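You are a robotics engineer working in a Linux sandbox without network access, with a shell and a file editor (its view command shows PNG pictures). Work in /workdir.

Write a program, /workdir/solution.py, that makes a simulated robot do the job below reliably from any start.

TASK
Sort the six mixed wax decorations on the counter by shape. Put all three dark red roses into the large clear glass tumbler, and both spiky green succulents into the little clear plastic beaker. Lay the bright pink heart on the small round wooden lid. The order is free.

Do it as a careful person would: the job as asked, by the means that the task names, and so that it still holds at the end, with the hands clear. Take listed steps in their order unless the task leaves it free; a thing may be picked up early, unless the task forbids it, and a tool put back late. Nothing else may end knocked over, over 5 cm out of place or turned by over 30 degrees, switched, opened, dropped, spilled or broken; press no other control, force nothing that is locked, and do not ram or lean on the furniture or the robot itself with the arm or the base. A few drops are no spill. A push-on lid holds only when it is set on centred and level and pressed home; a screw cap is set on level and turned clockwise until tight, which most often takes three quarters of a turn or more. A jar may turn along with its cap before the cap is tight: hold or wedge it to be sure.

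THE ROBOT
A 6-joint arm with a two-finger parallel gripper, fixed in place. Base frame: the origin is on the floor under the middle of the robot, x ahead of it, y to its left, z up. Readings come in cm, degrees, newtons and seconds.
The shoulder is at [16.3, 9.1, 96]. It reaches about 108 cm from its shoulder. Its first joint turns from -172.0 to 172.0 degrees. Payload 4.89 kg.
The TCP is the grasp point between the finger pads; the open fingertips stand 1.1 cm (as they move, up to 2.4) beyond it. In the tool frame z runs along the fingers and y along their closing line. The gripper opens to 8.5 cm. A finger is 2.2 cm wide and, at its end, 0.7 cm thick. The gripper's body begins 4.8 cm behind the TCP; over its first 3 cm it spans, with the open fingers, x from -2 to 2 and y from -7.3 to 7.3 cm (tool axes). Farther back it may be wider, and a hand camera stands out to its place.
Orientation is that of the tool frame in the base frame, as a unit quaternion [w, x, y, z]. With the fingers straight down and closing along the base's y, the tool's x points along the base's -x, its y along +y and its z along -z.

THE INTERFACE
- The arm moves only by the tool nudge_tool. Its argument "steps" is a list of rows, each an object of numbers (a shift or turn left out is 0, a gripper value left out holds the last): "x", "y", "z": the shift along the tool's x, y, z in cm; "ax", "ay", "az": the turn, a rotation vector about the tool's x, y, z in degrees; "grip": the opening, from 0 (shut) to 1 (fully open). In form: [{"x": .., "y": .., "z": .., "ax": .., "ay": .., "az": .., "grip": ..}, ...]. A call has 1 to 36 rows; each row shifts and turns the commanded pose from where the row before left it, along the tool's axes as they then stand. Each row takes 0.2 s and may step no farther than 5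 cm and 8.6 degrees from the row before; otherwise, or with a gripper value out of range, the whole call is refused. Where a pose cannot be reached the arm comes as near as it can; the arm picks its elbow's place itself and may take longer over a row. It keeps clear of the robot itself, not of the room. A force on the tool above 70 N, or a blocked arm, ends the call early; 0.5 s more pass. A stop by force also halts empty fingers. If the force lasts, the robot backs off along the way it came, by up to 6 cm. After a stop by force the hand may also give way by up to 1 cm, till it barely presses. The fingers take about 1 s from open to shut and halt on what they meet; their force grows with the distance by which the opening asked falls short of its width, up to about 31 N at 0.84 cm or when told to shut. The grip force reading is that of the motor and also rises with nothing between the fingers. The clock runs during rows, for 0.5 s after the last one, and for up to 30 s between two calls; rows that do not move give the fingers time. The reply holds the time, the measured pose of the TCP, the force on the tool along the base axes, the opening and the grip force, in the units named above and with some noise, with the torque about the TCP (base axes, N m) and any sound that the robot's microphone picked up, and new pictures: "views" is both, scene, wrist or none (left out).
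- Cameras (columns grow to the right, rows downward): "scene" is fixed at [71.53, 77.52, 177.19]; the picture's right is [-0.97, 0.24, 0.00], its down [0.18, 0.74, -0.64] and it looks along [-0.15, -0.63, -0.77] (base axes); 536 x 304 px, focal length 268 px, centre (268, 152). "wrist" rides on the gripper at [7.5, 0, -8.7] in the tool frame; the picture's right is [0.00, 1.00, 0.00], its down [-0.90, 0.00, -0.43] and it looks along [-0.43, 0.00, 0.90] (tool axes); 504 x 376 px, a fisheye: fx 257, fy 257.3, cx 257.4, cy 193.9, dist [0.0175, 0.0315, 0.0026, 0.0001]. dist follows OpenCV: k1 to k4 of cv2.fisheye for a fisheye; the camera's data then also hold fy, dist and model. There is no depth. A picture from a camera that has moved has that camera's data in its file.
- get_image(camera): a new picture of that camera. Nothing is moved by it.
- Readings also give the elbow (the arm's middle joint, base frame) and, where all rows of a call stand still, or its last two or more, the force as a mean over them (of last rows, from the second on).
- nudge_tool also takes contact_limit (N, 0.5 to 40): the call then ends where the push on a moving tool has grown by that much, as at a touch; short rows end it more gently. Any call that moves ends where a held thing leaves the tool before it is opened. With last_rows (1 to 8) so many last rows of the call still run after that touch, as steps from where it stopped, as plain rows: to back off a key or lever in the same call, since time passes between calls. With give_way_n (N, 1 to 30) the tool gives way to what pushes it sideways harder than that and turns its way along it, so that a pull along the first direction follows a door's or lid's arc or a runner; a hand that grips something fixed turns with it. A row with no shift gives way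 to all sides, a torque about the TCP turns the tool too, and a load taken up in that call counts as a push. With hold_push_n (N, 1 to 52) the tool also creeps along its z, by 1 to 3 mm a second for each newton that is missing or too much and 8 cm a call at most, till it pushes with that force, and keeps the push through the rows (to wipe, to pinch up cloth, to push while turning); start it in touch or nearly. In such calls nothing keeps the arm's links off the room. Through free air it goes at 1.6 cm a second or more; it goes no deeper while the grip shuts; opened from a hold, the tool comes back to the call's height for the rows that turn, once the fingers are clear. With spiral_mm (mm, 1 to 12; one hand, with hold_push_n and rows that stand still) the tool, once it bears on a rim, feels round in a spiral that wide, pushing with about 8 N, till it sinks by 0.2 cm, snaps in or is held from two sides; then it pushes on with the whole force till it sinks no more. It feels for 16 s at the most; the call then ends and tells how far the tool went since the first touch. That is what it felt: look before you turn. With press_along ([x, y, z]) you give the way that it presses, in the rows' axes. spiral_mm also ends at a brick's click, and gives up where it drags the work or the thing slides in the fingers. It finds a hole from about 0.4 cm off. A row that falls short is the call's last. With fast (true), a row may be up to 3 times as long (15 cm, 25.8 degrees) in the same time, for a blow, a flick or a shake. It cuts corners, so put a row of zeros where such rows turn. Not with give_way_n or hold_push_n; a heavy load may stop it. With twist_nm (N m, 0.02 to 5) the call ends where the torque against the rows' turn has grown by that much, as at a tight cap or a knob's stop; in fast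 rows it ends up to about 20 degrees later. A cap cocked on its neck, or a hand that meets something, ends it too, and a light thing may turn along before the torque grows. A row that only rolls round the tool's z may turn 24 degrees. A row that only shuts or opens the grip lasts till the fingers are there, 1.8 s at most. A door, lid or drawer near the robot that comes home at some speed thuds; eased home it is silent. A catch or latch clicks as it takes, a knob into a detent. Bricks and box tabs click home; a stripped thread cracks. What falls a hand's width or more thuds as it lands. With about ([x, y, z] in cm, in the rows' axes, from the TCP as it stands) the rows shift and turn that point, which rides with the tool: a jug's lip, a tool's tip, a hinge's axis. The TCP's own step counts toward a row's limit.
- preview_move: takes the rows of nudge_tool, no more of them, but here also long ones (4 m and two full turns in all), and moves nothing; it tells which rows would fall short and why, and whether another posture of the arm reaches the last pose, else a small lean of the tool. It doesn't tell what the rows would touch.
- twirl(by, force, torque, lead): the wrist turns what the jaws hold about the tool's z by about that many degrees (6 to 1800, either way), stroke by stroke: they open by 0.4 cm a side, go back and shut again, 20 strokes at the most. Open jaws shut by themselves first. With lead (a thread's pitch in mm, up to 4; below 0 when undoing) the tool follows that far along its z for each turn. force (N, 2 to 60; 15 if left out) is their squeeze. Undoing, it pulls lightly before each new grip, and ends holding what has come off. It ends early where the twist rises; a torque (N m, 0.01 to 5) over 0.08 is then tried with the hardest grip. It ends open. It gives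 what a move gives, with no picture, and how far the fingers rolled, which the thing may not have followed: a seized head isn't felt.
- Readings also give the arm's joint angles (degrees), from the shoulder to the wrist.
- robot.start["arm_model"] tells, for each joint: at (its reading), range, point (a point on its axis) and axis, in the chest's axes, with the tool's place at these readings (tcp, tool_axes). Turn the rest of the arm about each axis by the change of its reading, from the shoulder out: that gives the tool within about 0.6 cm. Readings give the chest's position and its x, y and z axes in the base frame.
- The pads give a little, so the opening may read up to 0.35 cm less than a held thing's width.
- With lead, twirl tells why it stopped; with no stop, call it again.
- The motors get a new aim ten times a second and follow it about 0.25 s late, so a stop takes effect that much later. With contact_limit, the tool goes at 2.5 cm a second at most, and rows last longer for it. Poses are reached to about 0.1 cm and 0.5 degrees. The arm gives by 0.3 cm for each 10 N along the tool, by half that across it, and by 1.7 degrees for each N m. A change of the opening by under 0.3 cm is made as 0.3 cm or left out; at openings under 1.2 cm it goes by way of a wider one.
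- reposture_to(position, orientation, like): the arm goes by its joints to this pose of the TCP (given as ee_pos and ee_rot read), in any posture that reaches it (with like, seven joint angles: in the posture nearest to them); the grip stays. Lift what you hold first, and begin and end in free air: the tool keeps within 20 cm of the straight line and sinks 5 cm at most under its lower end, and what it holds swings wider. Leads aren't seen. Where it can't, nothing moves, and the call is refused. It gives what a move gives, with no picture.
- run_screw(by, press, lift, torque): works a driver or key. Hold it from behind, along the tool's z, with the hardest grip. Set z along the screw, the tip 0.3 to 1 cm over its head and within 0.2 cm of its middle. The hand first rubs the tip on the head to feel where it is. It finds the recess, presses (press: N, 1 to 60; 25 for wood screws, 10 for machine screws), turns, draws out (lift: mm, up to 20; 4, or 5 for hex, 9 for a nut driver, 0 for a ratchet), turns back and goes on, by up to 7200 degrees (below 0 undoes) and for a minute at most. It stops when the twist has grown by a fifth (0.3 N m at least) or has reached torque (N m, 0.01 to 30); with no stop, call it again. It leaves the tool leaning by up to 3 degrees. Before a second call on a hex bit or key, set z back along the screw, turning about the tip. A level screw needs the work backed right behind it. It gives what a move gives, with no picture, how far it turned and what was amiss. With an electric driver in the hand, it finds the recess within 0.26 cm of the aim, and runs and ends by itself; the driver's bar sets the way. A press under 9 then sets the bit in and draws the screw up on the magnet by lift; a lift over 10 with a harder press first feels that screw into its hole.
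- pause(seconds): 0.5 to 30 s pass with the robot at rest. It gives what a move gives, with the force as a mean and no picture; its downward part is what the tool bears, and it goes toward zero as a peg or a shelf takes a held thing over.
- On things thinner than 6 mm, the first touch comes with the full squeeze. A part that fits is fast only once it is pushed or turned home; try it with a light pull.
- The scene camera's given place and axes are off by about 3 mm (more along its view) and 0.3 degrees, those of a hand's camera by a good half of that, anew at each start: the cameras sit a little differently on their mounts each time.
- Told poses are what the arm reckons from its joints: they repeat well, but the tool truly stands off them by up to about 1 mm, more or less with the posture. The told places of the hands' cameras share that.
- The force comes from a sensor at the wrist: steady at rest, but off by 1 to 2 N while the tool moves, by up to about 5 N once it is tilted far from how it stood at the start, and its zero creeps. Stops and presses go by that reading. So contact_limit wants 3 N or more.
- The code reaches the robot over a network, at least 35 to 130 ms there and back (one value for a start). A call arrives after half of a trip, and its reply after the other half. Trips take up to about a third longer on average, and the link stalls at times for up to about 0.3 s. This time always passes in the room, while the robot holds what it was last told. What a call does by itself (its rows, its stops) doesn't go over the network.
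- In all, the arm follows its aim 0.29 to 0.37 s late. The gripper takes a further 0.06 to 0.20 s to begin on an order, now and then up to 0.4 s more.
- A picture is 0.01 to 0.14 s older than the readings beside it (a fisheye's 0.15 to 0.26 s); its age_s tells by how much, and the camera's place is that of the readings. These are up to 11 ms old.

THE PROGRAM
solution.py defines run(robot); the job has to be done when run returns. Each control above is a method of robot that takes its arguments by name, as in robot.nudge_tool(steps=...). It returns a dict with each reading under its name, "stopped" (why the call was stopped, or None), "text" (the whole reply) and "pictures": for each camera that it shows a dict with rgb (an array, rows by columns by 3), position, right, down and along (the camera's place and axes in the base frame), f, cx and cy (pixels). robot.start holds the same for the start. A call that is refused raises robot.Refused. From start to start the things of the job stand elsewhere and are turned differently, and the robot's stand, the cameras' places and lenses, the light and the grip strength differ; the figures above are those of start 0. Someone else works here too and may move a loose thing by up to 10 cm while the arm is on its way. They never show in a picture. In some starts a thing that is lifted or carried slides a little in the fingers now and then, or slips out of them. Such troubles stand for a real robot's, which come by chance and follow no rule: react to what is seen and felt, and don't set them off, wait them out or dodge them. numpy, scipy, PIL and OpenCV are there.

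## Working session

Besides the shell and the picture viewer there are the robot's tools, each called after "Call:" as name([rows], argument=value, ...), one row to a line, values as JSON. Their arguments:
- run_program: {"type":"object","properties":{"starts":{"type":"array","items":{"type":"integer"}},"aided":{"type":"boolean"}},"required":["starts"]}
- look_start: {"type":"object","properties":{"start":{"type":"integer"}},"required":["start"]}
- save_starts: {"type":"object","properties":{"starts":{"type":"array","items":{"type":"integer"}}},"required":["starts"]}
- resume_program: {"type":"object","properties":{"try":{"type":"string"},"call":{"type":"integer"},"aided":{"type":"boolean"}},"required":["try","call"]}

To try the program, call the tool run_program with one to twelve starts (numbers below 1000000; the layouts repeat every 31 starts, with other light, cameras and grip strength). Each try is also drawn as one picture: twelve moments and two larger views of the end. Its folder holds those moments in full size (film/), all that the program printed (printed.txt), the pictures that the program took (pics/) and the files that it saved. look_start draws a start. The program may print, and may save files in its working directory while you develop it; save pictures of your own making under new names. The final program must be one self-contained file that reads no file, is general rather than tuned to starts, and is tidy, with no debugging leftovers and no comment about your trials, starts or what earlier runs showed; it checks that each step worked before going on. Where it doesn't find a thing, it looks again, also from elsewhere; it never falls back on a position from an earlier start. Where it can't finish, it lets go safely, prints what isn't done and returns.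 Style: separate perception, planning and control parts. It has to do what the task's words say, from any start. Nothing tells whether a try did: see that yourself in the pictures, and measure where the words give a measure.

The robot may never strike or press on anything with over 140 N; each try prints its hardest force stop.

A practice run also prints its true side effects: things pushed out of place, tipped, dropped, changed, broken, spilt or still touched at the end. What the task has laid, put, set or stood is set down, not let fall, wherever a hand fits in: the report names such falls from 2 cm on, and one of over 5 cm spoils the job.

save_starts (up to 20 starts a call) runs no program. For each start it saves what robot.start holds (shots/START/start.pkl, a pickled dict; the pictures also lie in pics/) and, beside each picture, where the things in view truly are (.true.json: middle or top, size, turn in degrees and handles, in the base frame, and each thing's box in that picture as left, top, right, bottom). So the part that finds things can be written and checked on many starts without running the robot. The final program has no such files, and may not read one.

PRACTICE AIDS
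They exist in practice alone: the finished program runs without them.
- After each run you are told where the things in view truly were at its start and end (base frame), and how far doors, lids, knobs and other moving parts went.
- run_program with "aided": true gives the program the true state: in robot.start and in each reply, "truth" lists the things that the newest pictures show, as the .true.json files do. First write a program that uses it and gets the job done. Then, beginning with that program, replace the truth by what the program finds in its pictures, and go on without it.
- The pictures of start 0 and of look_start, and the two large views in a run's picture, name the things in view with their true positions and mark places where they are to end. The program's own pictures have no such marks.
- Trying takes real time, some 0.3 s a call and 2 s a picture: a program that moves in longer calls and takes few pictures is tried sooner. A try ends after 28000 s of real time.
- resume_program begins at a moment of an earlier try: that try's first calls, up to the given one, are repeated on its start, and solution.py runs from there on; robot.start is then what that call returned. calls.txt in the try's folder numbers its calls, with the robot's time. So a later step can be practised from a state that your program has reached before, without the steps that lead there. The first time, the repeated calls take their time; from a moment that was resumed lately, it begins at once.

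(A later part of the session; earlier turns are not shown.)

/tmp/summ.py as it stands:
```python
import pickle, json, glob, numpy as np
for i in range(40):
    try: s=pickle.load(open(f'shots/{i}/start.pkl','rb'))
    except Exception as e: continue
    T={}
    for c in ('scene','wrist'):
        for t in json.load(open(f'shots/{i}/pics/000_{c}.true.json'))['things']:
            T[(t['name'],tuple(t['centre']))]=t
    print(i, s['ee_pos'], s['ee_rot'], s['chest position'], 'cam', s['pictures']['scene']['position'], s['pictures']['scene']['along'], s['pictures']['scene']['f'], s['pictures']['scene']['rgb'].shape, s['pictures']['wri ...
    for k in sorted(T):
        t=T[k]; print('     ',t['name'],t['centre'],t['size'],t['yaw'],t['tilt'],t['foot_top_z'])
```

```bash
cd /workdir; python3 /tmp/summ.py | sed -n '215,340p' | grep -v "wax rose\|wax succ"; python3 /tmp/summ.py | grep -A9 "^3[1-3] " | grep -v "wax rose\|wax succ"
cat > /tmp/mont.py <<'E'
import pickle, numpy as np, cv2
for cam,rng,name,cols in (('scene',range(0,12),'a',3),('scene',range(12,24),'b',3),('scene',range(24,36),'c',3)):
    ims=[]
    for i in rng:
        s=pickle.load(open(f'shots/{i}/start.pkl','rb'))
        im=s['pictures'][cam]['rgb'][:,:,::-1].copy()
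        cv2.putText(im,str(i),(5,20),0,0.7,(0,0,255),2)
        ims.append(im)
    cv2.imwrite(f'/tmp/m_{name}.png',np.vstack([np.hstack(ims[j:j+cols]) for j in range(0,len(ims),cols)]))
E
python3 /tmp/mont.py
```

```text
21 [46.08, -2.13, 127.82] [0.0, -0.001, 1.0, 0.0] [-0.01, -0.0, 96.01] cam [-48.21 -44.7  199.43] [ 0.6952  0.0609 -0.7162] 417.6 (304, 536, 3) 257.0 (376, 504, 3)
      candle glass [31.5, -48.6, 95.6] [8.0, 7.8, 9.1] -137.0 0 [91.0, 100.1]
      plastic beaker [18.4, -68.7, 94.2] [5.4, 5.4, 6.3] 137.0 0 [91.0, 97.3]
      wax heart [48.1, -33.1, 92.7] [2.5, 2.5, 1.4] -135.0 0 [92.0, 93.4]
      wooden candle lid [75.1, -35.8, 91.7] [8.4, 8.4, 1.5] -120.0 0 [91.0, 92.5]
22 [30.53, 36.29, 123.3] [0.001, 0.0, 1.0, 0.0] [-0.0, 0.01, 96.0] cam [ 59.75 -58.13 151.07] [ 0.0529  0.84   -0.5401] 414.1 (304, 536, 3) 257.0 (376, 504, 3)
      candle glass [59.0, -7.7, 95.6] [8.0, 7.8, 9.1] 150.0 0 [91.0, 100.1]
      plastic beaker [91.0, 0.6, 94.2] [5.4, 5.4, 6.3] 156.0 0 [91.0, 97.3]
      wax heart [67.7, 24.3, 92.7] [2.5, 2.5, 1.4] 158.0 0 [92.0, 93.4]
      wooden candle lid [75.9, 39.9, 91.7] [8.4, 8.4, 1.5] 17.0 0 [91.0, 92.5]
23 [37.9, -8.59, 129.81] [0.001, 0.0, 1.0, -0.001] [-0.0, -0.01, 96.01] cam [  8.71  64.05 167.75] [ 0.496  -0.4754 -0.7266] 361.7 (304, 536, 3) 257.0 (376, 504, 3)
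      candle glass [62.6, -19.6, 95.6] [8.0, 7.8, 9.1] -60.0 0 [91.0, 100.1]
      plastic beaker [91.3, 7.9, 94.2] [5.4, 5.4, 6.3] -138.0 0 [91.0, 97.3]
      wax heart [66.6, 20.7, 92.7] [2.5, 2.5, 1.4] 105.0 0 [92.0, 93.4]
      wooden candle lid [57.4, 53.7, 91.7] [8.4, 8.4, 1.5] -109.0 0 [91.0, 92.5]
24 [21.16, 32.59, 130.47] [0.0, 0.001, 1.0, 0.0] [-0.02, 0.02, 96.0] cam [  7.47  67.28 162.4 ] [ 0.5375 -0.5632 -0.6276] 417.6 (304, 536, 3) 257.0 (376, 504, 3)
      candle glass [82.1, 4.2, 95.6] [8.0, 7.8, 9.1] -111.0 0 [91.0, 100.1]
      plastic beaker [60.9, -13.2, 94.2] [5.4, 5.4, 6.3] 137.0 0 [91.0, 97.3]
      wax heart [63.8, 24.5, 92.7] [2.5, 2.5, 1.4] 82.0 0 [92.0, 93.4]
      wooden candle lid [65.8, 38.0, 91.7] [8.4, 8.4, 1.5] -153.0 0 [91.0, 92.5]
25 [46.22, -10.58, 125.33] [0.0, 0.0, 1.0, -0.001] [0.02, 0.02, 96.0] cam [ 22.7  -52.96 152.77] [ 0.354   0.7274 -0.5879] 417.6 (304, 536, 3) 257.0 (376, 504, 3)
      candle glass [62.5, -14.5, 95.6] [8.0, 7.8, 9.1] -121.0 0 [91.0, 100.1]
      decoration mould [76.2, -12.4, 92.1] [13.0, 8.0, 2.2] -78.0 0 [91.0, 93.2]
      plastic beaker [63.6, 1.4, 94.2] [5.4, 5.4, 6.3] 124.0 0 [91.0, 97.3]
      wax heart [53.7, 25.6, 92.7] [2.5, 2.5, 1.4] -90.0 0 [92.0, 93.4]
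      wooden candle lid [67.7, 44.4, 91.7] [8.4, 8.4, 1.5] -19.0 0 [91.0, 92.5]
26 [47.23, -4.42, 125.72] [0.0, 0.0, 1.0, 0.0] [-0.01, -0.02, 96.0] cam [  4.24  60.17 150.21] [ 0.6529 -0.5095 -0.5605] 417.6 (304, 536, 3) 257.0 (376, 504, 3)
      candle glass [60.5, -15.8, 95.6] [8.0, 7.8, 9.1] -148.0 0 [91.0, 100.1]
      plastic beaker [81.4, 11.8, 94.2] [5.4, 5.4, 6.3] 78.0 0 [91.0, 97.3]
      wax heart [57.1, 29.1, 92.7] [2.5, 2.5, 1.4] -9.0 0 [92.0, 93.4]
      wooden candle lid [61.2, 41.5, 91.7] [8.4, 8.4, 1.5] 109.0 0 [91.0, 92.5]
27 [35.17, 27.12, 128.04] [0.001, 0.0, 1.0, 0.0] [-0.01, -0.01, 95.99] cam [ 72.74 -56.64 165.85] [-0.1377  0.6972 -0.7035] 299.6 (304, 536, 3) 257.0 (376, 504, 3)
      candle glass [59.7, -23.8, 95.6] [8.0, 7.8, 9.1] -142.0 0 [91.0, 100.1]
      plastic beaker [76.2, -14.1, 94.2] [5.4, 5.4, 6.3] -125.0 0 [91.0, 97.3]
      wax heart [63.4, 22.2, 92.7] [2.5, 2.5, 1.4] 48.0 0 [92.0, 93.4]
      wooden candle lid [60.5, 48.0, 91.7] [8.4, 8.4, 1.5] -169.0 0 [91.0, 92.5]
28 [38.71, 2.74, 131.67] [0.0, 0.0, 1.0, 0.0] [-0.01, 0.02, 96.01] cam [ 11.4   56.35 184.51] [ 0.5476 -0.3344 -0.767 ] 417.6 (304, 536, 3) 257.0 (376, 504, 3)
      candle glass [81.7, -19.4, 95.6] [8.0, 7.8, 9.1] 165.0 0 [91.0, 100.1]
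      plastic beaker [78.5, 8.9, 94.2] [5.4, 5.4, 6.3] -112.0 0 [91.0, 97.3]
      wax heart [73.7, 26.4, 92.7] [2.5, 2.5, 1.4] -7.0 0 [92.0, 93.4]
      wooden candle lid [76.4, 58.2, 91.7] [8.4, 8.4, 1.5] 132.0 0 [91.0, 92.5]
29 [43.93, 17.92, 127.96] [0.0, 0.001, 1.0, 0.001] [-0.02, -0.0, 96.02] cam [100.41  68.44 172.02] [-0.4839 -0.4916 -0.724 ] 417.6 (304, 536, 3) 257.0 (376, 504, 3)
      candle glass [77.2, 1.4, 95.6] [8.0, 7.8, 9.1] -157.0 0 [91.0, 100.1]
      plastic beaker [63.0, 15.6, 94.2] [5.4, 5.4, 6.3] 84.0 0 [91.0, 97.3]
      wax heart [69.3, 39.2, 92.7] [2.5, 2.5, 1.4] -3.0 0 [92.0, 93.4]
      wooden candle lid [57.5, 52.7, 91.7] [8.4, 8.4, 1.5] -127.0 0 [91.0, 92.5]
30 [18.34, 34.2, 130.35] [0.0, 0.0, 1.0, 0.0] [0.01, -0.02, 96.0] cam [ -5.23  61.74 191.29] [ 0.6231 -0.2042 -0.755 ] 417.6 (304, 536, 3) 257.0 (376, 504, 3)
      candle glass [62.1, 18.4, 95.6] [8.0, 7.8, 9.1] -160.0 0 [91.0, 100.1]
      plastic beaker [81.9, -11.7, 94.2] [5.4, 5.4, 6.3] -62.0 0 [91.0, 97.3]
      wax heart [75.8, 35.6, 92.7] [2.5, 2.5, 1.4] -90.0 0 [92.0, 93.4]
      wooden candle lid [70.9, 70.4, 91.7] [8.4, 8.4, 1.5] 50.0 0 [91.0, 92.5]
31 [35.9, 14.76, 129.85] [0.0, 0.0, 1.0, 0.0] [0.01, 0.01, 95.99] cam [ 89.92  80.49 166.07] [-0.3147 -0.6355 -0.7051] 311.6 (304, 536, 3) 257.0 (376, 504, 3)
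      candle glass [60.0, 5.8, 95.6] [8.0, 7.8, 9.1] 169.0 0 [91.0, 100.1]
      number two cork trivet [56.0, 25.0, 91.5] [19.0, 19.0, 1.0] -90.0 0 [91.0, 92.0]
      plastic beaker [83.1, 8.9, 94.2] [5.4, 5.4, 6.3] -72.0 0 [91.0, 97.3]
      wax heart [51.5, 31.0, 92.7] [2.5, 2.5, 1.4] 162.0 0 [92.0, 93.4]
      wooden candle lid [77.9, 47.6, 91.7] [8.4, 8.4, 1.5] 13.0 0 [91.0, 92.5]
32 [52.59, -2.04, 123.23] [0.0, 0.0, 1.0, 0.0] [-0.03, -0.01, 96.0] cam [ 49.02  87.73 162.69] [ 0.0783 -0.6516 -0.7545] 376.3 (304, 536, 3) 257.0 (376, 504, 3)
      candle glass [68.5, 0.7, 95.6] [8.0, 7.8, 9.1] -2.0 0 [91.0, 100.1]
      decoration mould [80.2, -2.4, 92.1] [13.0, 8.0, 2.2] -78.0 0 [91.0, 93.2]
      plastic beaker [54.4, -3.5, 94.2] [5.4, 5.4, 6.3] -156.0 0 [91.0, 97.3]
      wax heart [58.5, 28.8, 92.7] [2.5, 2.5, 1.4] -2.0 0 [92.0, 93.4]
      wooden candle lid [68.8, 53.9, 91.7] [8.4, 8.4, 1.5] -17.0 0 [91.0, 92.5]
33 [33.8, 19.02, 124.82] [0.001, 0.0, 1.0, 0.0] [0.02, 0.01, 95.98] cam [ 71.93  74.43 176.35] [-0.1595 -0.5447 -0.8233] 331.9 (304, 536, 3) 257.0 (376, 504, 3)
      candle glass [52.3, -10.5, 95.6] [8.0, 7.8, 9.1] -13.0 0 [91.0, 100.1]
      plastic beaker [81.8, -8.7, 94.2] [5.4, 5.4, 6.3] 136.0 0 [91.0, 97.3]
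31 [35.9, 14.76, 129.85] [0.0, 0.0, 1.0, 0.0] [0.01, 0.01, 95.99] cam [ 89.92  80.49 166.07] [-0.3147 -0.6355 -0.7051] 311.6 (304, 536, 3) 257.0 (376, 504, 3)
      candle glass [60.0, 5.8, 95.6] [8.0, 7.8, 9.1] 169.0 0 [91.0, 100.1]
      number two cork trivet [56.0, 25.0, 91.5] [19.0, 19.0, 1.0] -90.0 0 [91.0, 92.0]
      plastic beaker [83.1, 8.9, 94.2] [5.4, 5.4, 6.3] -72.0 0 [91.0, 97.3]
      wax heart [51.5, 31.0, 92.7] [2.5, 2.5, 1.4] 162.0 0 [92.0, 93.4]
--
32 [52.59, -2.04, 123.23] [0.0, 0.0, 1.0, 0.0] [-0.03, -0.01, 96.0] cam [ 49.02  87.73 162.69] [ 0.0783 -0.6516 -0.7545] 376.3 (304, 536, 3) 257.0 (376, 504, 3)
      candle glass [68.5, 0.7, 95.6] [8.0, 7.8, 9.1] -2.0 0 [91.0, 100.1]
      decoration mould [80.2, -2.4, 92.1] [13.0, 8.0, 2.2] -78.0 0 [91.0, 93.2]
      plastic beaker [54.4, -3.5, 94.2] [5.4, 5.4, 6.3] -156.0 0 [91.0, 97.3]
      wax heart [58.5, 28.8, 92.7] [2.5, 2.5, 1.4] -2.0 0 [92.0, 93.4]
--
33 [33.8, 19.02, 124.82] [0.001, 0.0, 1.0, 0.0] [0.02, 0.01, 95.98] cam [ 71.93  74.43 176.35] [-0.1595 -0.5447 -0.8233] 331.9 (304, 536, 3) 257.0 (376, 504, 3)
      candle glass [52.3, -10.5, 95.6] [8.0, 7.8, 9.1] -13.0 0 [91.0, 100.1]
      plastic beaker [81.8, -8.7, 94.2] [5.4, 5.4, 6.3] 136.0 0 [91.0, 97.3]
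      wax heart [62.8, 8.1, 92.7] [2.5, 2.5, 1.4] 84.0 0 [92.0, 93.4]
      wooden candle lid [64.3, 50.9, 91.7] [8.4, 8.4, 1.5] 2.0 0 [91.0, 92.5]
```

View /tmp/m_a.png

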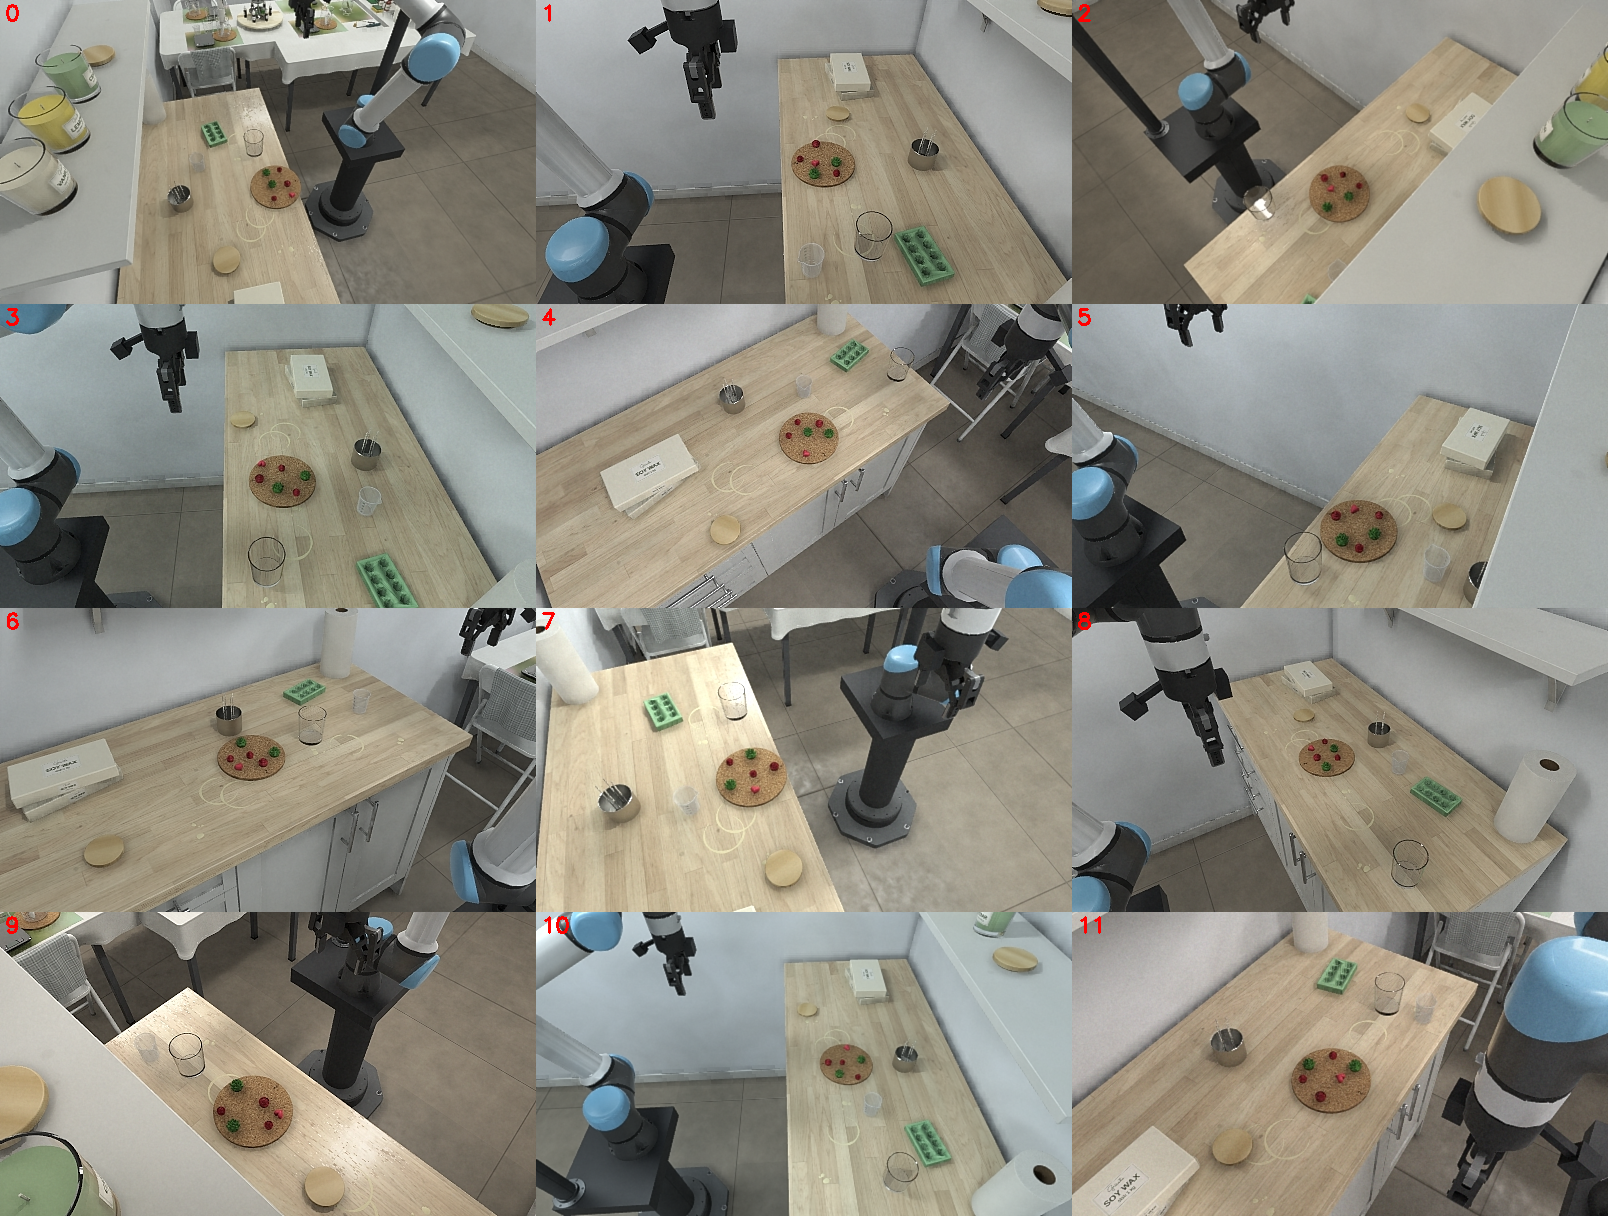

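View /tmp/m_b.png

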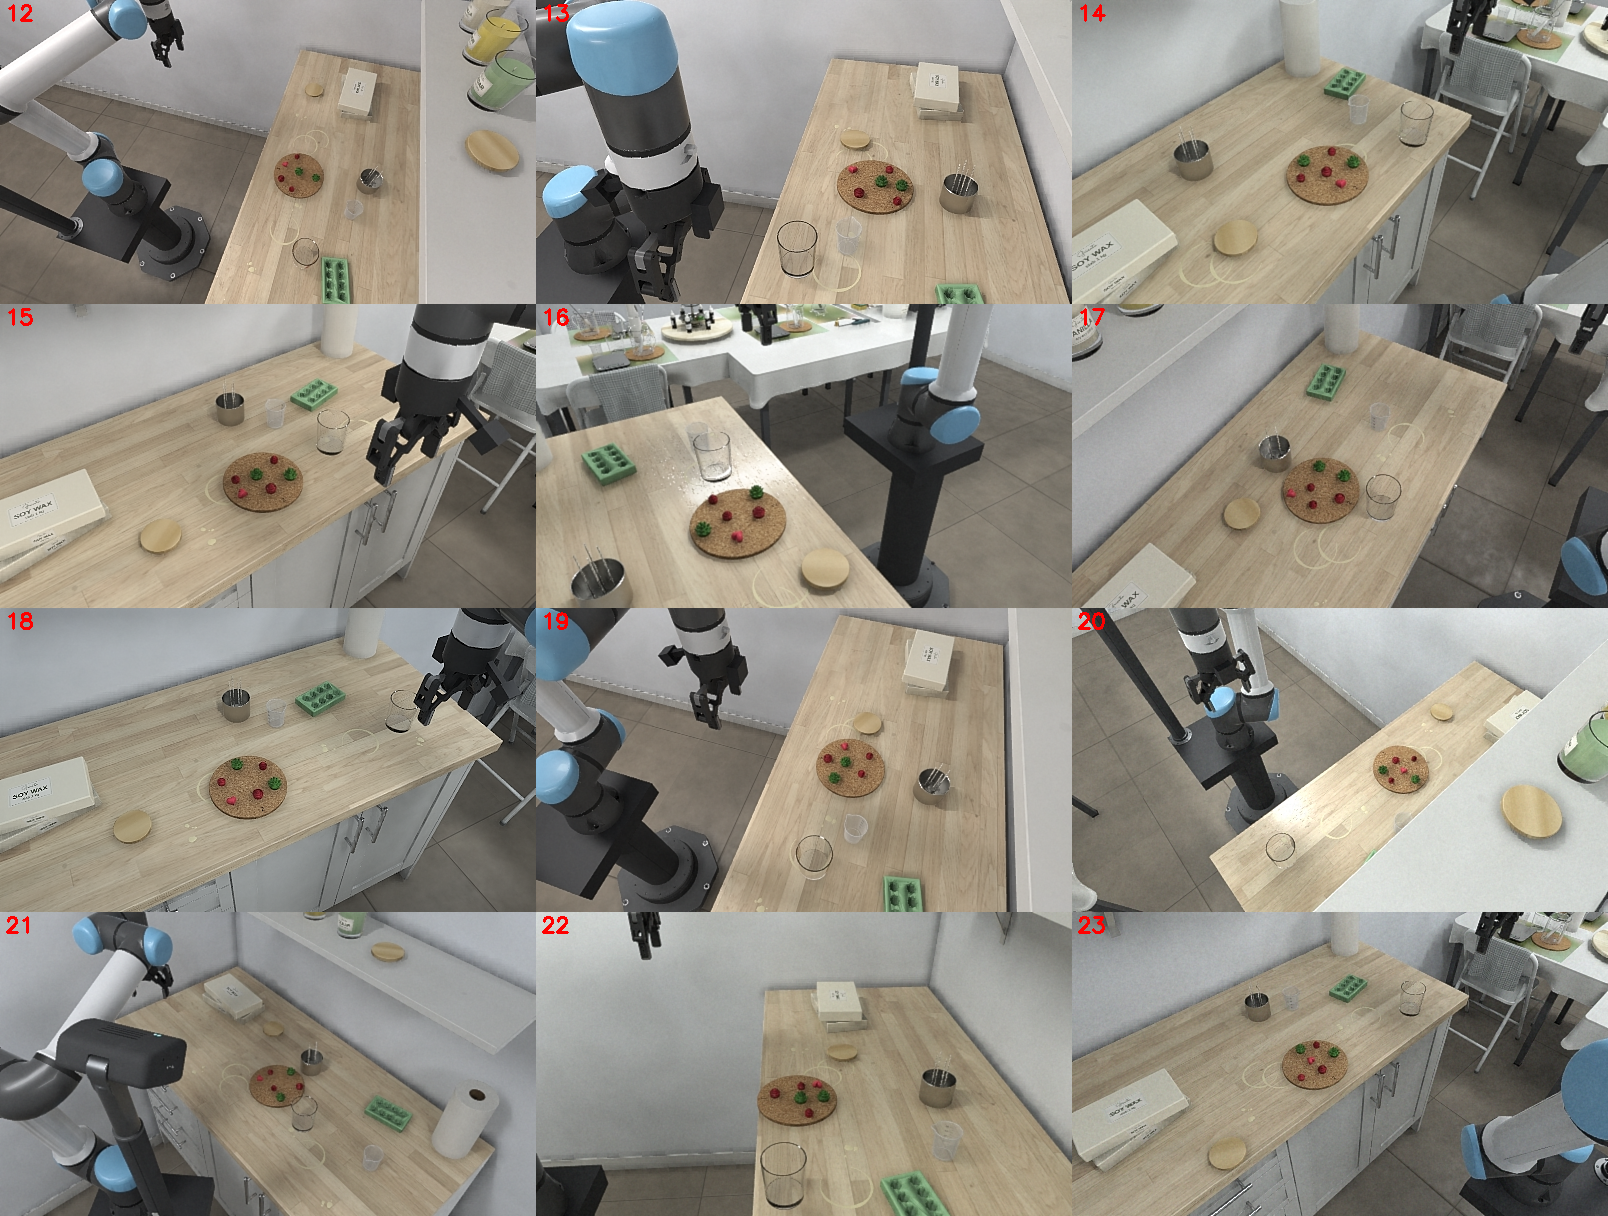

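View /tmp/m_c.png

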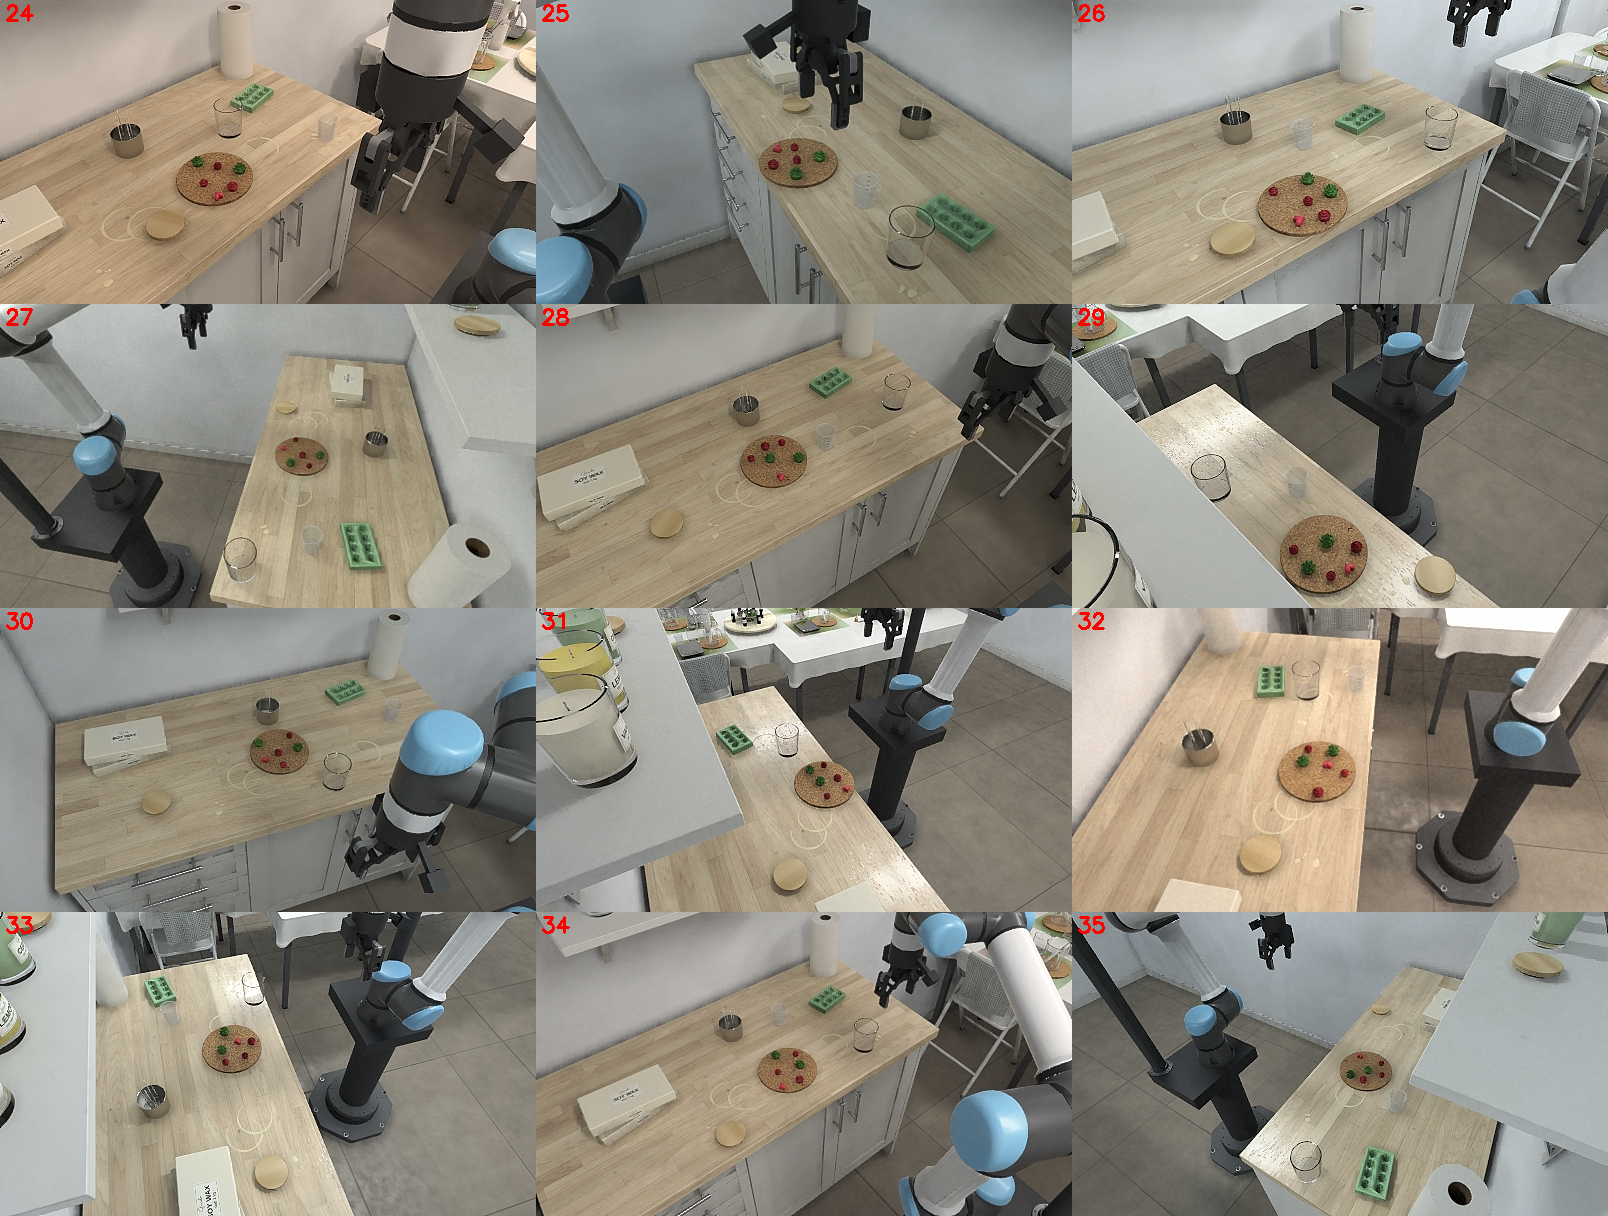

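```bash
cd /workdir; cat > /tmp/mont.py <<'E'
import pickle, numpy as np, cv2
for cam,rng,name,cols in (('wrist',[1,2,3,5,7,12,13,21,30],'a',3),):
    ims=[]
    for i in rng:
        s=pickle.load(open(f'shots/{i}/start.pkl','rb'))
        im=s['pictures'][cam]['rgb'][:,:,::-1].copy()
        cv2.putText(im,str(i),(5,20),0,0.7,(0,0,255),2)
        ims.append(im)
    cv2.imwrite(f'/tmp/m_{name}.png',np.vstack([np.hstack(ims[j:j+cols]) for j in range(0,len(ims),cols)]))
E
python3 /tmp/mont.py
python3 - <<'E'
import pickle, numpy as np
from scipy.spatial.transform import Rotation as R
for i in range(0,40):
    s=pickle.load(open(f'/workdir/shots/{i}/start.pkl','rb'))
    w=s['pictures']['wrist']; q=s['ee_rot']; M=R.from_quat(q[1:]+q[:1]).as_matrix()
    print(i,np.round(M.T@(w['position']-s['ee_pos']),2),np.round(M.T@w['along'],3),w['f'],w['fy'],w['cx'],w['cy'],w['dist'],s['joint angles'], s['arm_model']['point'][0])
E
```

```text
0 [ 7.46  0.08 -8.77] [-0.43   0.     0.902] 257.0 257.3 257.4 193.9 [0.0175 0.0315 0.0026 0.0001] [-48.5, -19.1, 0.0, 80.5, 61.3, 90.0, -48.5] [6.0, 0.0, 0.0]
1 [ 7.44  0.01 -8.76] [-0.429 -0.     0.903] 257.0 257.3 257.4 193.9 [0.0175 0.0315 0.0026 0.0001] [-12.3, -19.4, 0.0, 80.1, 60.7, 90.0, -12.3] [6.0, 0.0, 0.0]
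2 [ 7.55  0.06 -8.76] [-0.428  0.     0.904] 257.0 257.3 257.4 193.9 [0.0175 0.0315 0.0026 0.0001] [6.0, -18.2, 0.0, 78.1, 60.0, 89.9, 6.1] [6.0, 0.0, 0.0]
3 [ 7.44  0.03 -8.76] [-0.431  0.001  0.902] 257.0 257.3 257.4 193.9 [0.0175 0.0315 0.0026 0.0001] [-7.4, -9.8, 0.0, 81.7, 71.9, 90.1, -7.5] [6.0, 0.0, 0.0]
4 [ 7.45  0.06 -8.74] [-0.43  -0.001  0.903] 257.0 257.3 257.4 193.9 [0.0175 0.0315 0.0026 0.0001] [-38.2, -18.9, 0.0, 78.6, 59.8, 90.0, -38.3] [6.0, 0.0, 0.0]
5 [ 7.51 -0.1  -8.76] [-0.43  -0.001  0.903] 257.0 257.3 257.4 193.9 [0.0175 0.0315 0.0026 0.0001] [38.8, -15.4, 0.0, 76.2, 60.9, 90.0, 38.8] [6.0, 0.0, 0.0]
6 [ 7.47  0.06 -8.74] [-0.429  0.002  0.903] 257.0 257.3 257.4 193.9 [0.0175 0.0315 0.0026 0.0001] [-37.1, -10.8, 0.0, 83.1, 72.5, 89.9, -37.0] [6.0, 0.0, 0.0]
7 [ 7.4  -0.02 -8.75] [-0.429 -0.001  0.903] 257.0 257.3 257.4 193.9 [0.0175 0.0315 0.0026 0.0001] [41.5, -7.6, 0.0, 81.1, 73.6, 90.0, 41.5] [6.0, 0.0, 0.0]
8 [ 7.56  0.08 -8.76] [-0.431 -0.002  0.902] 257.0 257.3 257.4 193.9 [0.0175 0.0315 0.0026 0.0001] [-27.6, -20.2, 0.0, 82.2, 62.0, 90.0, -27.6] [6.0, 0.0, 0.0]
9 [ 7.5  -0.07 -8.75] [-0.43   0.001  0.903] 257.0 257.3 257.4 193.9 [0.0175 0.0315 0.0026 0.0001] [-0.3, -11.6, 0.0, 87.4, 75.8, 90.0, -0.2] [6.0, 0.0, 0.0]
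10 [ 7.4   0.01 -8.78] [-0.428 -0.001  0.904] 257.0 257.3 257.4 193.9 [0.0175 0.0315 0.0026 0.0001] [17.0, -20.6, 0.0, 87.5, 67.2, 90.1, 16.8] [6.0, 0.0, 0.0]
11 [ 7.62  0.01 -8.76] [-0.429 -0.001  0.903] 257.0 257.3 257.4 193.9 [0.0175 0.0315 0.0026 0.0001] [28.4, -3.9, 0.0, 78.9, 75.0, 90.0, 28.5] [6.0, 0.0, 0.0]
12 [ 7.46 -0.03 -8.78] [-0.429 -0.001  0.903] 257.0 257.3 257.4 193.9 [0.0175 0.0315 0.0026 0.0001] [51.4, -10.7, 0.0, 85.7, 75.0, 90.0, 51.4] [6.0, 0.0, 0.0]
13 [ 7.49  0.09 -8.76] [-0.429  0.     0.903] 257.0 257.3 257.4 193.9 [0.0175 0.0315 0.0026 0.0001] [-46.3, 0.9, 0.0, 77.0, 78.0, 90.0, -46.3] [6.0, 0.0, 0.0]
14 [ 7.55 -0.04 -8.73] [-0.43  -0.002  0.903] 257.0 257.3 257.4 193.9 [0.0175 0.0315 0.0026 0.0001] [-38.2, -12.0, 0.0, 83.6, 71.6, 90.1, -38.3] [6.0, 0.0, 0.0]
15 [ 7.45  0.08 -8.77] [-0.43   0.001  0.902] 257.0 257.3 257.4 193.9 [0.0175 0.0315 0.0026 0.0001] [28.6, -9.0, 0.0, 82.7, 73.7, 90.0, 28.7] [6.0, 0.0, 0.0]
16 [ 7.41  0.01 -8.77] [-0.429 -0.002  0.903] 257.0 257.3 257.4 193.9 [0.0175 0.0315 0.0026 0.0001] [-15.1, -0.4, 0.0, 79.1, 78.8, 90.0, -15.1] [6.0, 0.0, 0.0]
17 [ 7.43  0.05 -8.77] [-0.43  -0.     0.903] 257.0 257.3 257.4 193.9 [0.0175 0.0315 0.0026 0.0001] [-37.2, -19.3, 0.0, 79.6, 60.4, 90.0, -37.2] [6.0, 0.0, 0.0]
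18 [ 7.48 -0.08 -8.78] [-0.43  -0.001  0.903] 257.0 257.3 257.4 193.9 [0.0175 0.0315 0.0026 0.0001] [-14.6, -12.0, 0.0, 88.1, 76.1, 90.0, -14.5] [6.0, 0.0, 0.0]
19 [ 7.45  0.05 -8.77] [-0.429 -0.     0.903] 257.0 257.3 257.4 193.9 [0.0175 0.0315 0.0026 0.0001] [3.6, -5.8, 0.0, 83.4, 77.6, 90.0, 3.6] [6.0, 0.0, 0.0]
20 [ 7.56  0.11 -8.8 ] [-0.428 -0.001  0.904] 257.0 257.3 257.4 193.9 [0.0175 0.0315 0.0026 0.0001] [-33.2, -18.9, 0.0, 78.5, 59.5, 90.0, -33.1] [6.0, 0.0, 0.0]
21 [ 7.6   0.04 -8.77] [-0.431 -0.001  0.902] 257.0 257.3 257.4 193.9 [0.0175 0.0315 0.0026 0.0001] [-22.5, -11.7, 0.0, 80.1, 68.4, 90.0, -22.6] [6.0, 0.0, 0.0]
22 [ 7.58 -0.01 -8.79] [-0.431  0.     0.903] 257.0 257.3 257.4 193.9 [0.0175 0.0315 0.0026 0.0001] [38.2, -8.6, 0.0, 84.6, 76.1, 90.0, 38.1] [6.0, 0.0, 0.0]
23 [ 7.46  0.06 -8.77] [-0.43   0.001  0.903] 257.0 257.3 257.4 193.9 [0.0175 0.0315 0.0026 0.0001] [-39.0, -20.1, 0.0, 82.7, 62.6, 90.0, -39.0] [6.0, 0.0, 0.0]
24 [ 7.56 -0.04 -8.75] [-0.43   0.     0.903] 257.0 257.3 257.4 193.9 [0.0175 0.0315 0.0026 0.0001] [43.2, -15.8, 0.0, 78.8, 63.0, 90.0, 43.2] [6.0, 0.0, 0.0]
25 [ 7.54  0.08 -8.76] [-0.43  -0.001  0.903] 257.0 257.3 257.4 193.9 [0.0175 0.0315 0.0026 0.0001] [-33.5, -10.9, 0.0, 83.3, 72.5, 90.1, -33.4] [6.0, 0.0, 0.0]
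26 [ 7.52 -0.09 -8.73] [-0.43   0.     0.903] 257.0 257.3 257.4 193.9 [0.0175 0.0315 0.0026 0.0001] [-25.0, -10.9, 0.0, 82.8, 71.9, 90.0, -25.0] [6.0, 0.0, 0.0]
27 [ 7.4  -0.08 -8.77] [-0.429  0.002  0.903] 257.0 257.3 257.4 193.9 [0.0175 0.0315 0.0026 0.0001] [23.2, -12.0, 0.0, 80.1, 68.1, 90.0, 23.2] [6.0, 0.0, 0.0]
28 [ 7.51  0.06 -8.76] [-0.431 -0.     0.902] 257.0 257.3 257.4 193.9 [0.0175 0.0315 0.0026 0.0001] [-19.3, -19.1, 0.0, 78.9, 59.8, 90.0, -19.3] [6.0, 0.0, 0.0]
29 [ 7.59  0.01 -8.76] [-0.429  0.001  0.903] 257.0 257.3 257.4 193.9 [0.0175 0.0315 0.0026 0.0001] [6.6, -9.2, 0.0, 78.0, 68.8, 89.9, 6.7] [6.0, 0.0, 0.0]
30 [ 7.57  0.02 -8.77] [-0.43  -0.001  0.903] 257.0 257.3 257.4 193.9 [0.0175 0.0315 0.0026 0.0001] [48.6, -15.3, 0.0, 78.7, 63.3, 90.0, 48.5] [6.0, 0.0, 0.0]
31 [ 7.5  -0.08 -8.74] [-0.431  0.     0.902] 257.0 257.3 257.4 193.9 [0.0175 0.0315 0.0026 0.0001] [2.5, -19.7, 0.0, 82.3, 62.7, 90.0, 2.6] [6.0, 0.0, 0.0]
32 [ 7.63 -0.05 -8.77] [-0.431  0.     0.902] 257.0 257.3 257.4 193.9 [0.0175 0.0315 0.0026 0.0001] [-19.2, -4.7, 0.0, 81.3, 76.6, 90.0, -19.2] [6.0, 0.0, 0.0]
33 [ 7.56  0.06 -8.79] [-0.429  0.001  0.903] 257.0 257.3 257.4 193.9 [0.0175 0.0315 0.0026 0.0001] [11.0, -21.9, 0.0, 91.6, 69.8, 90.0, 10.9] [6.0, 0.0, 0.0]
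34 [ 7.52  0.07 -8.73] [-0.43  -0.001  0.903] 257.0 257.3 257.4 193.9 [0.0175 0.0315 0.0026 0.0001] [-26.2, -10.4, 0.0, 80.8, 70.4, 90.0, -26.2] [6.0, 0.0, 0.0]
35 [ 7.56  0.02 -8.75] [-0.431  0.001  0.903] 257.0 257.3 257.4 193.9 [0.0175 0.0315 0.0026 0.0001] [11.8, -22.7, 0.0, 95.5, 72.6, 90.0, 11.7] [6.0, 0.0, 0.0]
36 [ 7.53  0.07 -8.76] [-0.429  0.001  0.903] 257.0 257.3 257.4 193.9 [0.0175 0.0315 0.0026 0.0001] [54.0, -5.8, 0.0, 78.6, 72.8, 89.8, 54.1] [6.0, 0.0, 0.0]
37 [ 7.45 -0.04 -8.77] [-0.431 -0.001  0.902] 257.0 257.3 257.4 193.9 [0.0175 0.0315 0.0026 0.0001] [-40.5, -12.9, 0.0, 87.8, 74.9, 90.0, -40.5] [6.0, 0.0, 0.0]
38 [ 7.51  0.08 -8.76] [-0.432 -0.     0.902] 257.0 257.3 257.4 193.9 [0.0175 0.0315 0.0026 0.0001] [-14.8, -6.3, 0.0, 83.6, 77.4, 90.1, -14.9] [6.0, 0.0, 0.0]
39 [ 7.58 -0.04 -8.74] [-0.43  -0.001  0.903] 257.0 257.3 257.4 193.9 [0.0175 0.0315 0.0026 0.0001] [34.2, -16.0, 0.0, 76.9, 60.9, 90.0, 34.2] [6.0, 0.0, 0.0]
```

View /tmp/m_a.png

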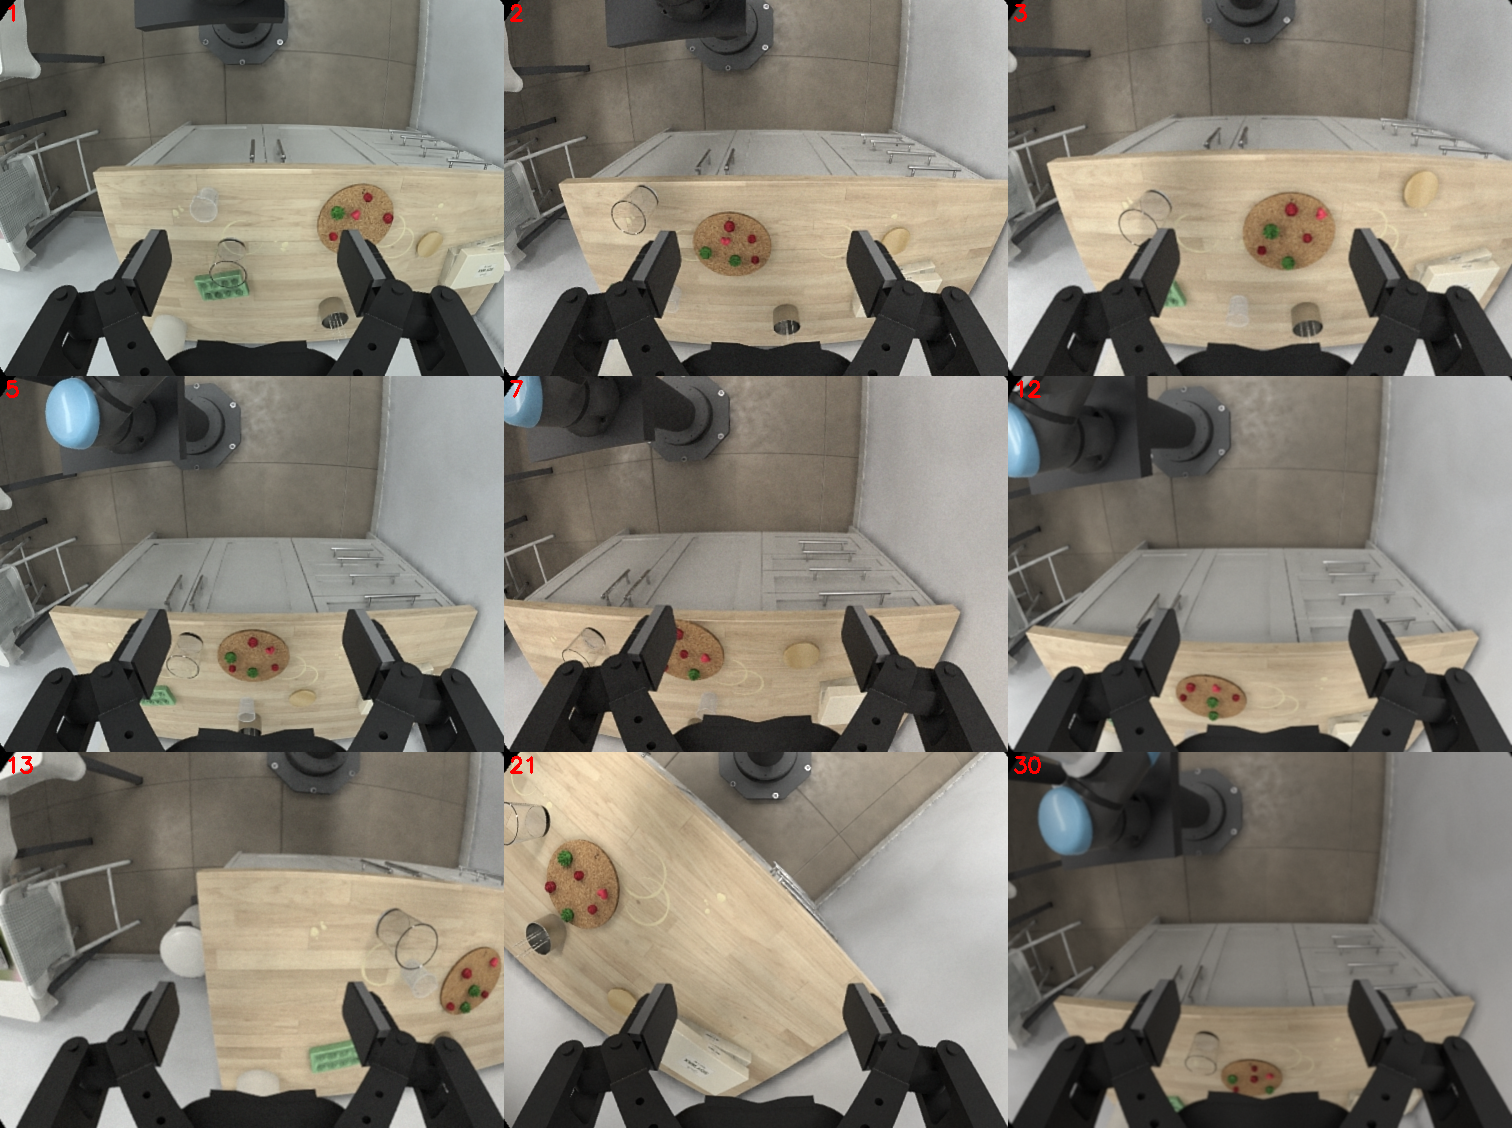

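```bash
mkdir -p /workdir/dev && cd /workdir && cat > dev/base.py <<'E'
import pickle, numpy as np
from scipy.spatial.transform import Rotation as Rot
DOWN=np.array([[-1.,0,0],[0,1,0],[0,0,-1]])
def quat_m(q): return Rot.from_quat([q[1],q[2],q[3],q[0]]).as_matrix()
def orient(yaw,lean=0.0):
    return Rot.from_euler('z',yaw,degrees=True).as_matrix()@Rot.from_euler('y',-lean,degrees=True).as_matrix()@DOWN
class A:
    def __init__(s,robot):
        s.r=robot; s.last=robot.start; s.log=[]; s.truth={}
        s.note(robot.start,'start')
    def note(s,rep,tag):
        s.last=rep
        for t in rep.get('truth',[]) or []:
            pass
        s.log.append((tag,{k:v for k,v in rep.items()}))
    def save(s): pickle.dump(s.log,open('log.pkl','wb'))
    @property
    def p(s): return np.array(s.last['ee_pos'],float)
    @property
    def R(s): return quat_m(s.last['ee_rot'])
    def rows(s,p,R,step=4.0,turn=8.0,grip=None):
        p0,R0=s.p,s.R
        rv=Rot.from_matrix(R0.T@R).as_rotvec()
        n=int(max(1,np.ceil(np.linalg.norm(p-p0)/step),np.ceil(np.degrees(np.linalg.norm(rv))/turn)))
        out=[]
        for i in range(n):
            Ri=R0@Rot.from_rotvec(rv*i/n).as_matrix()
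            d=Ri.T@((p-p0)/n); a=np.degrees(rv)/n
            row=dict(x=float(d[0]),y=float(d[1]),z=float(d[2]),ax=float(a[0]),ay=float(a[1]),az=float(a[2]))
            if grip is not None: row['grip']=float(grip)
            out.append(row)
        return out
    def go(s,p,R=None,step=4.0,grip=None,views=None,tag='',**kw):
        p=np.array(p,float); R=s.R if R is None else R
        rows=s.rows(p,R,step,grip=grip)
        while rows:
            k=dict(kw)
            if views and len(rows)<=36: k['views']=views
            rep=s.r.nudge_tool(steps=rows[:36],**k); rows=rows[36:]
            s.note(rep,tag)
            if rep['stopped']: break
        print(tag,'t',rep['time'],'aim',np.round(p,2),'at',rep['ee_pos'],'rot err',round(np.degrees(np.linalg.norm(Rot.from_matrix(s.R.T@R).as_rotvec())),2),'F',rep['contact_force'],'gap',rep['finger_gap'],rep['gripper_force'],rep['stopped'])
        return rep
    def grip(s,g,views=None,tag='grip'):
        k={'views':views} if views else {}
        rep=s.r.nudge_tool(steps=[dict(grip=float(g))],**k); s.note(rep,tag)
        print(tag,g,'t',rep['time'],'at',rep['ee_pos'],'F',rep['contact_force'],'gap',rep['finger_gap'],rep['gripper_force'],rep['stopped'])
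        return rep
    def pic(s,cam='wrist',tag='pic'):
        rep=s.r.get_image(camera=cam); s.log.append((tag,dict(rep))); return rep
E
cat dev/base.py > solution.py; cat >> solution.py <<'E'
def run(robot):
    a=A(robot)
    T=robot.start['truth']; print(T)
    def get(n): return [np.array(t['centre']) for t in T if t['name']==n]
    try:
        rep=a.go([58,20,118],orient(0),views='both',tag='over'); print(rep['text']); print(rep.keys())
        rep=a.pic(); print(rep['text'], rep.keys())
        print(robot.preview_move(steps=a.rows(np.array([95,10,100.]),orient(0),step=20))['text'])
        s=get('wax succulent')[0]
        a.go([s[0],s[1],104],orient(0),views='wrist',tag='succ')
        a.go([s[0],s[1],98],orient(0),views='wrist',tag='succ')
        a.go([s[0]+4,s[1],98],orient(0),views='wrist',tag='succ')
        a.go([s[0],s[1],110],orient(0))
        g=get('candle glass')[0]
        a.go([g[0],g[1],112],orient(0),views='wrist',tag='glass')
        a.go([g[0],g[1],105],orient(0),views='wrist',tag='glass')
        b=get('plastic beaker')[0]
        a.go([b[0]-8,b[1],106],orient(0,20),views='both',tag='beaker')
        a.go([b[0],b[1],102],orient(0),views='both',tag='beaker')
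        a.grip(0.35,views='both')
        a.go([b[0]-8,b[1],106],orient(0,20))
        l=get('wooden candle lid')[0]
        a.go([l[0],l[1],104],orient(30,20),views='both',tag='lid')
        a.go([l[0]-5,l[1]-3,112],orient(30,60),views='wrist',tag='shelf')
    finally: a.save()
E
```

```text
(no output)
```

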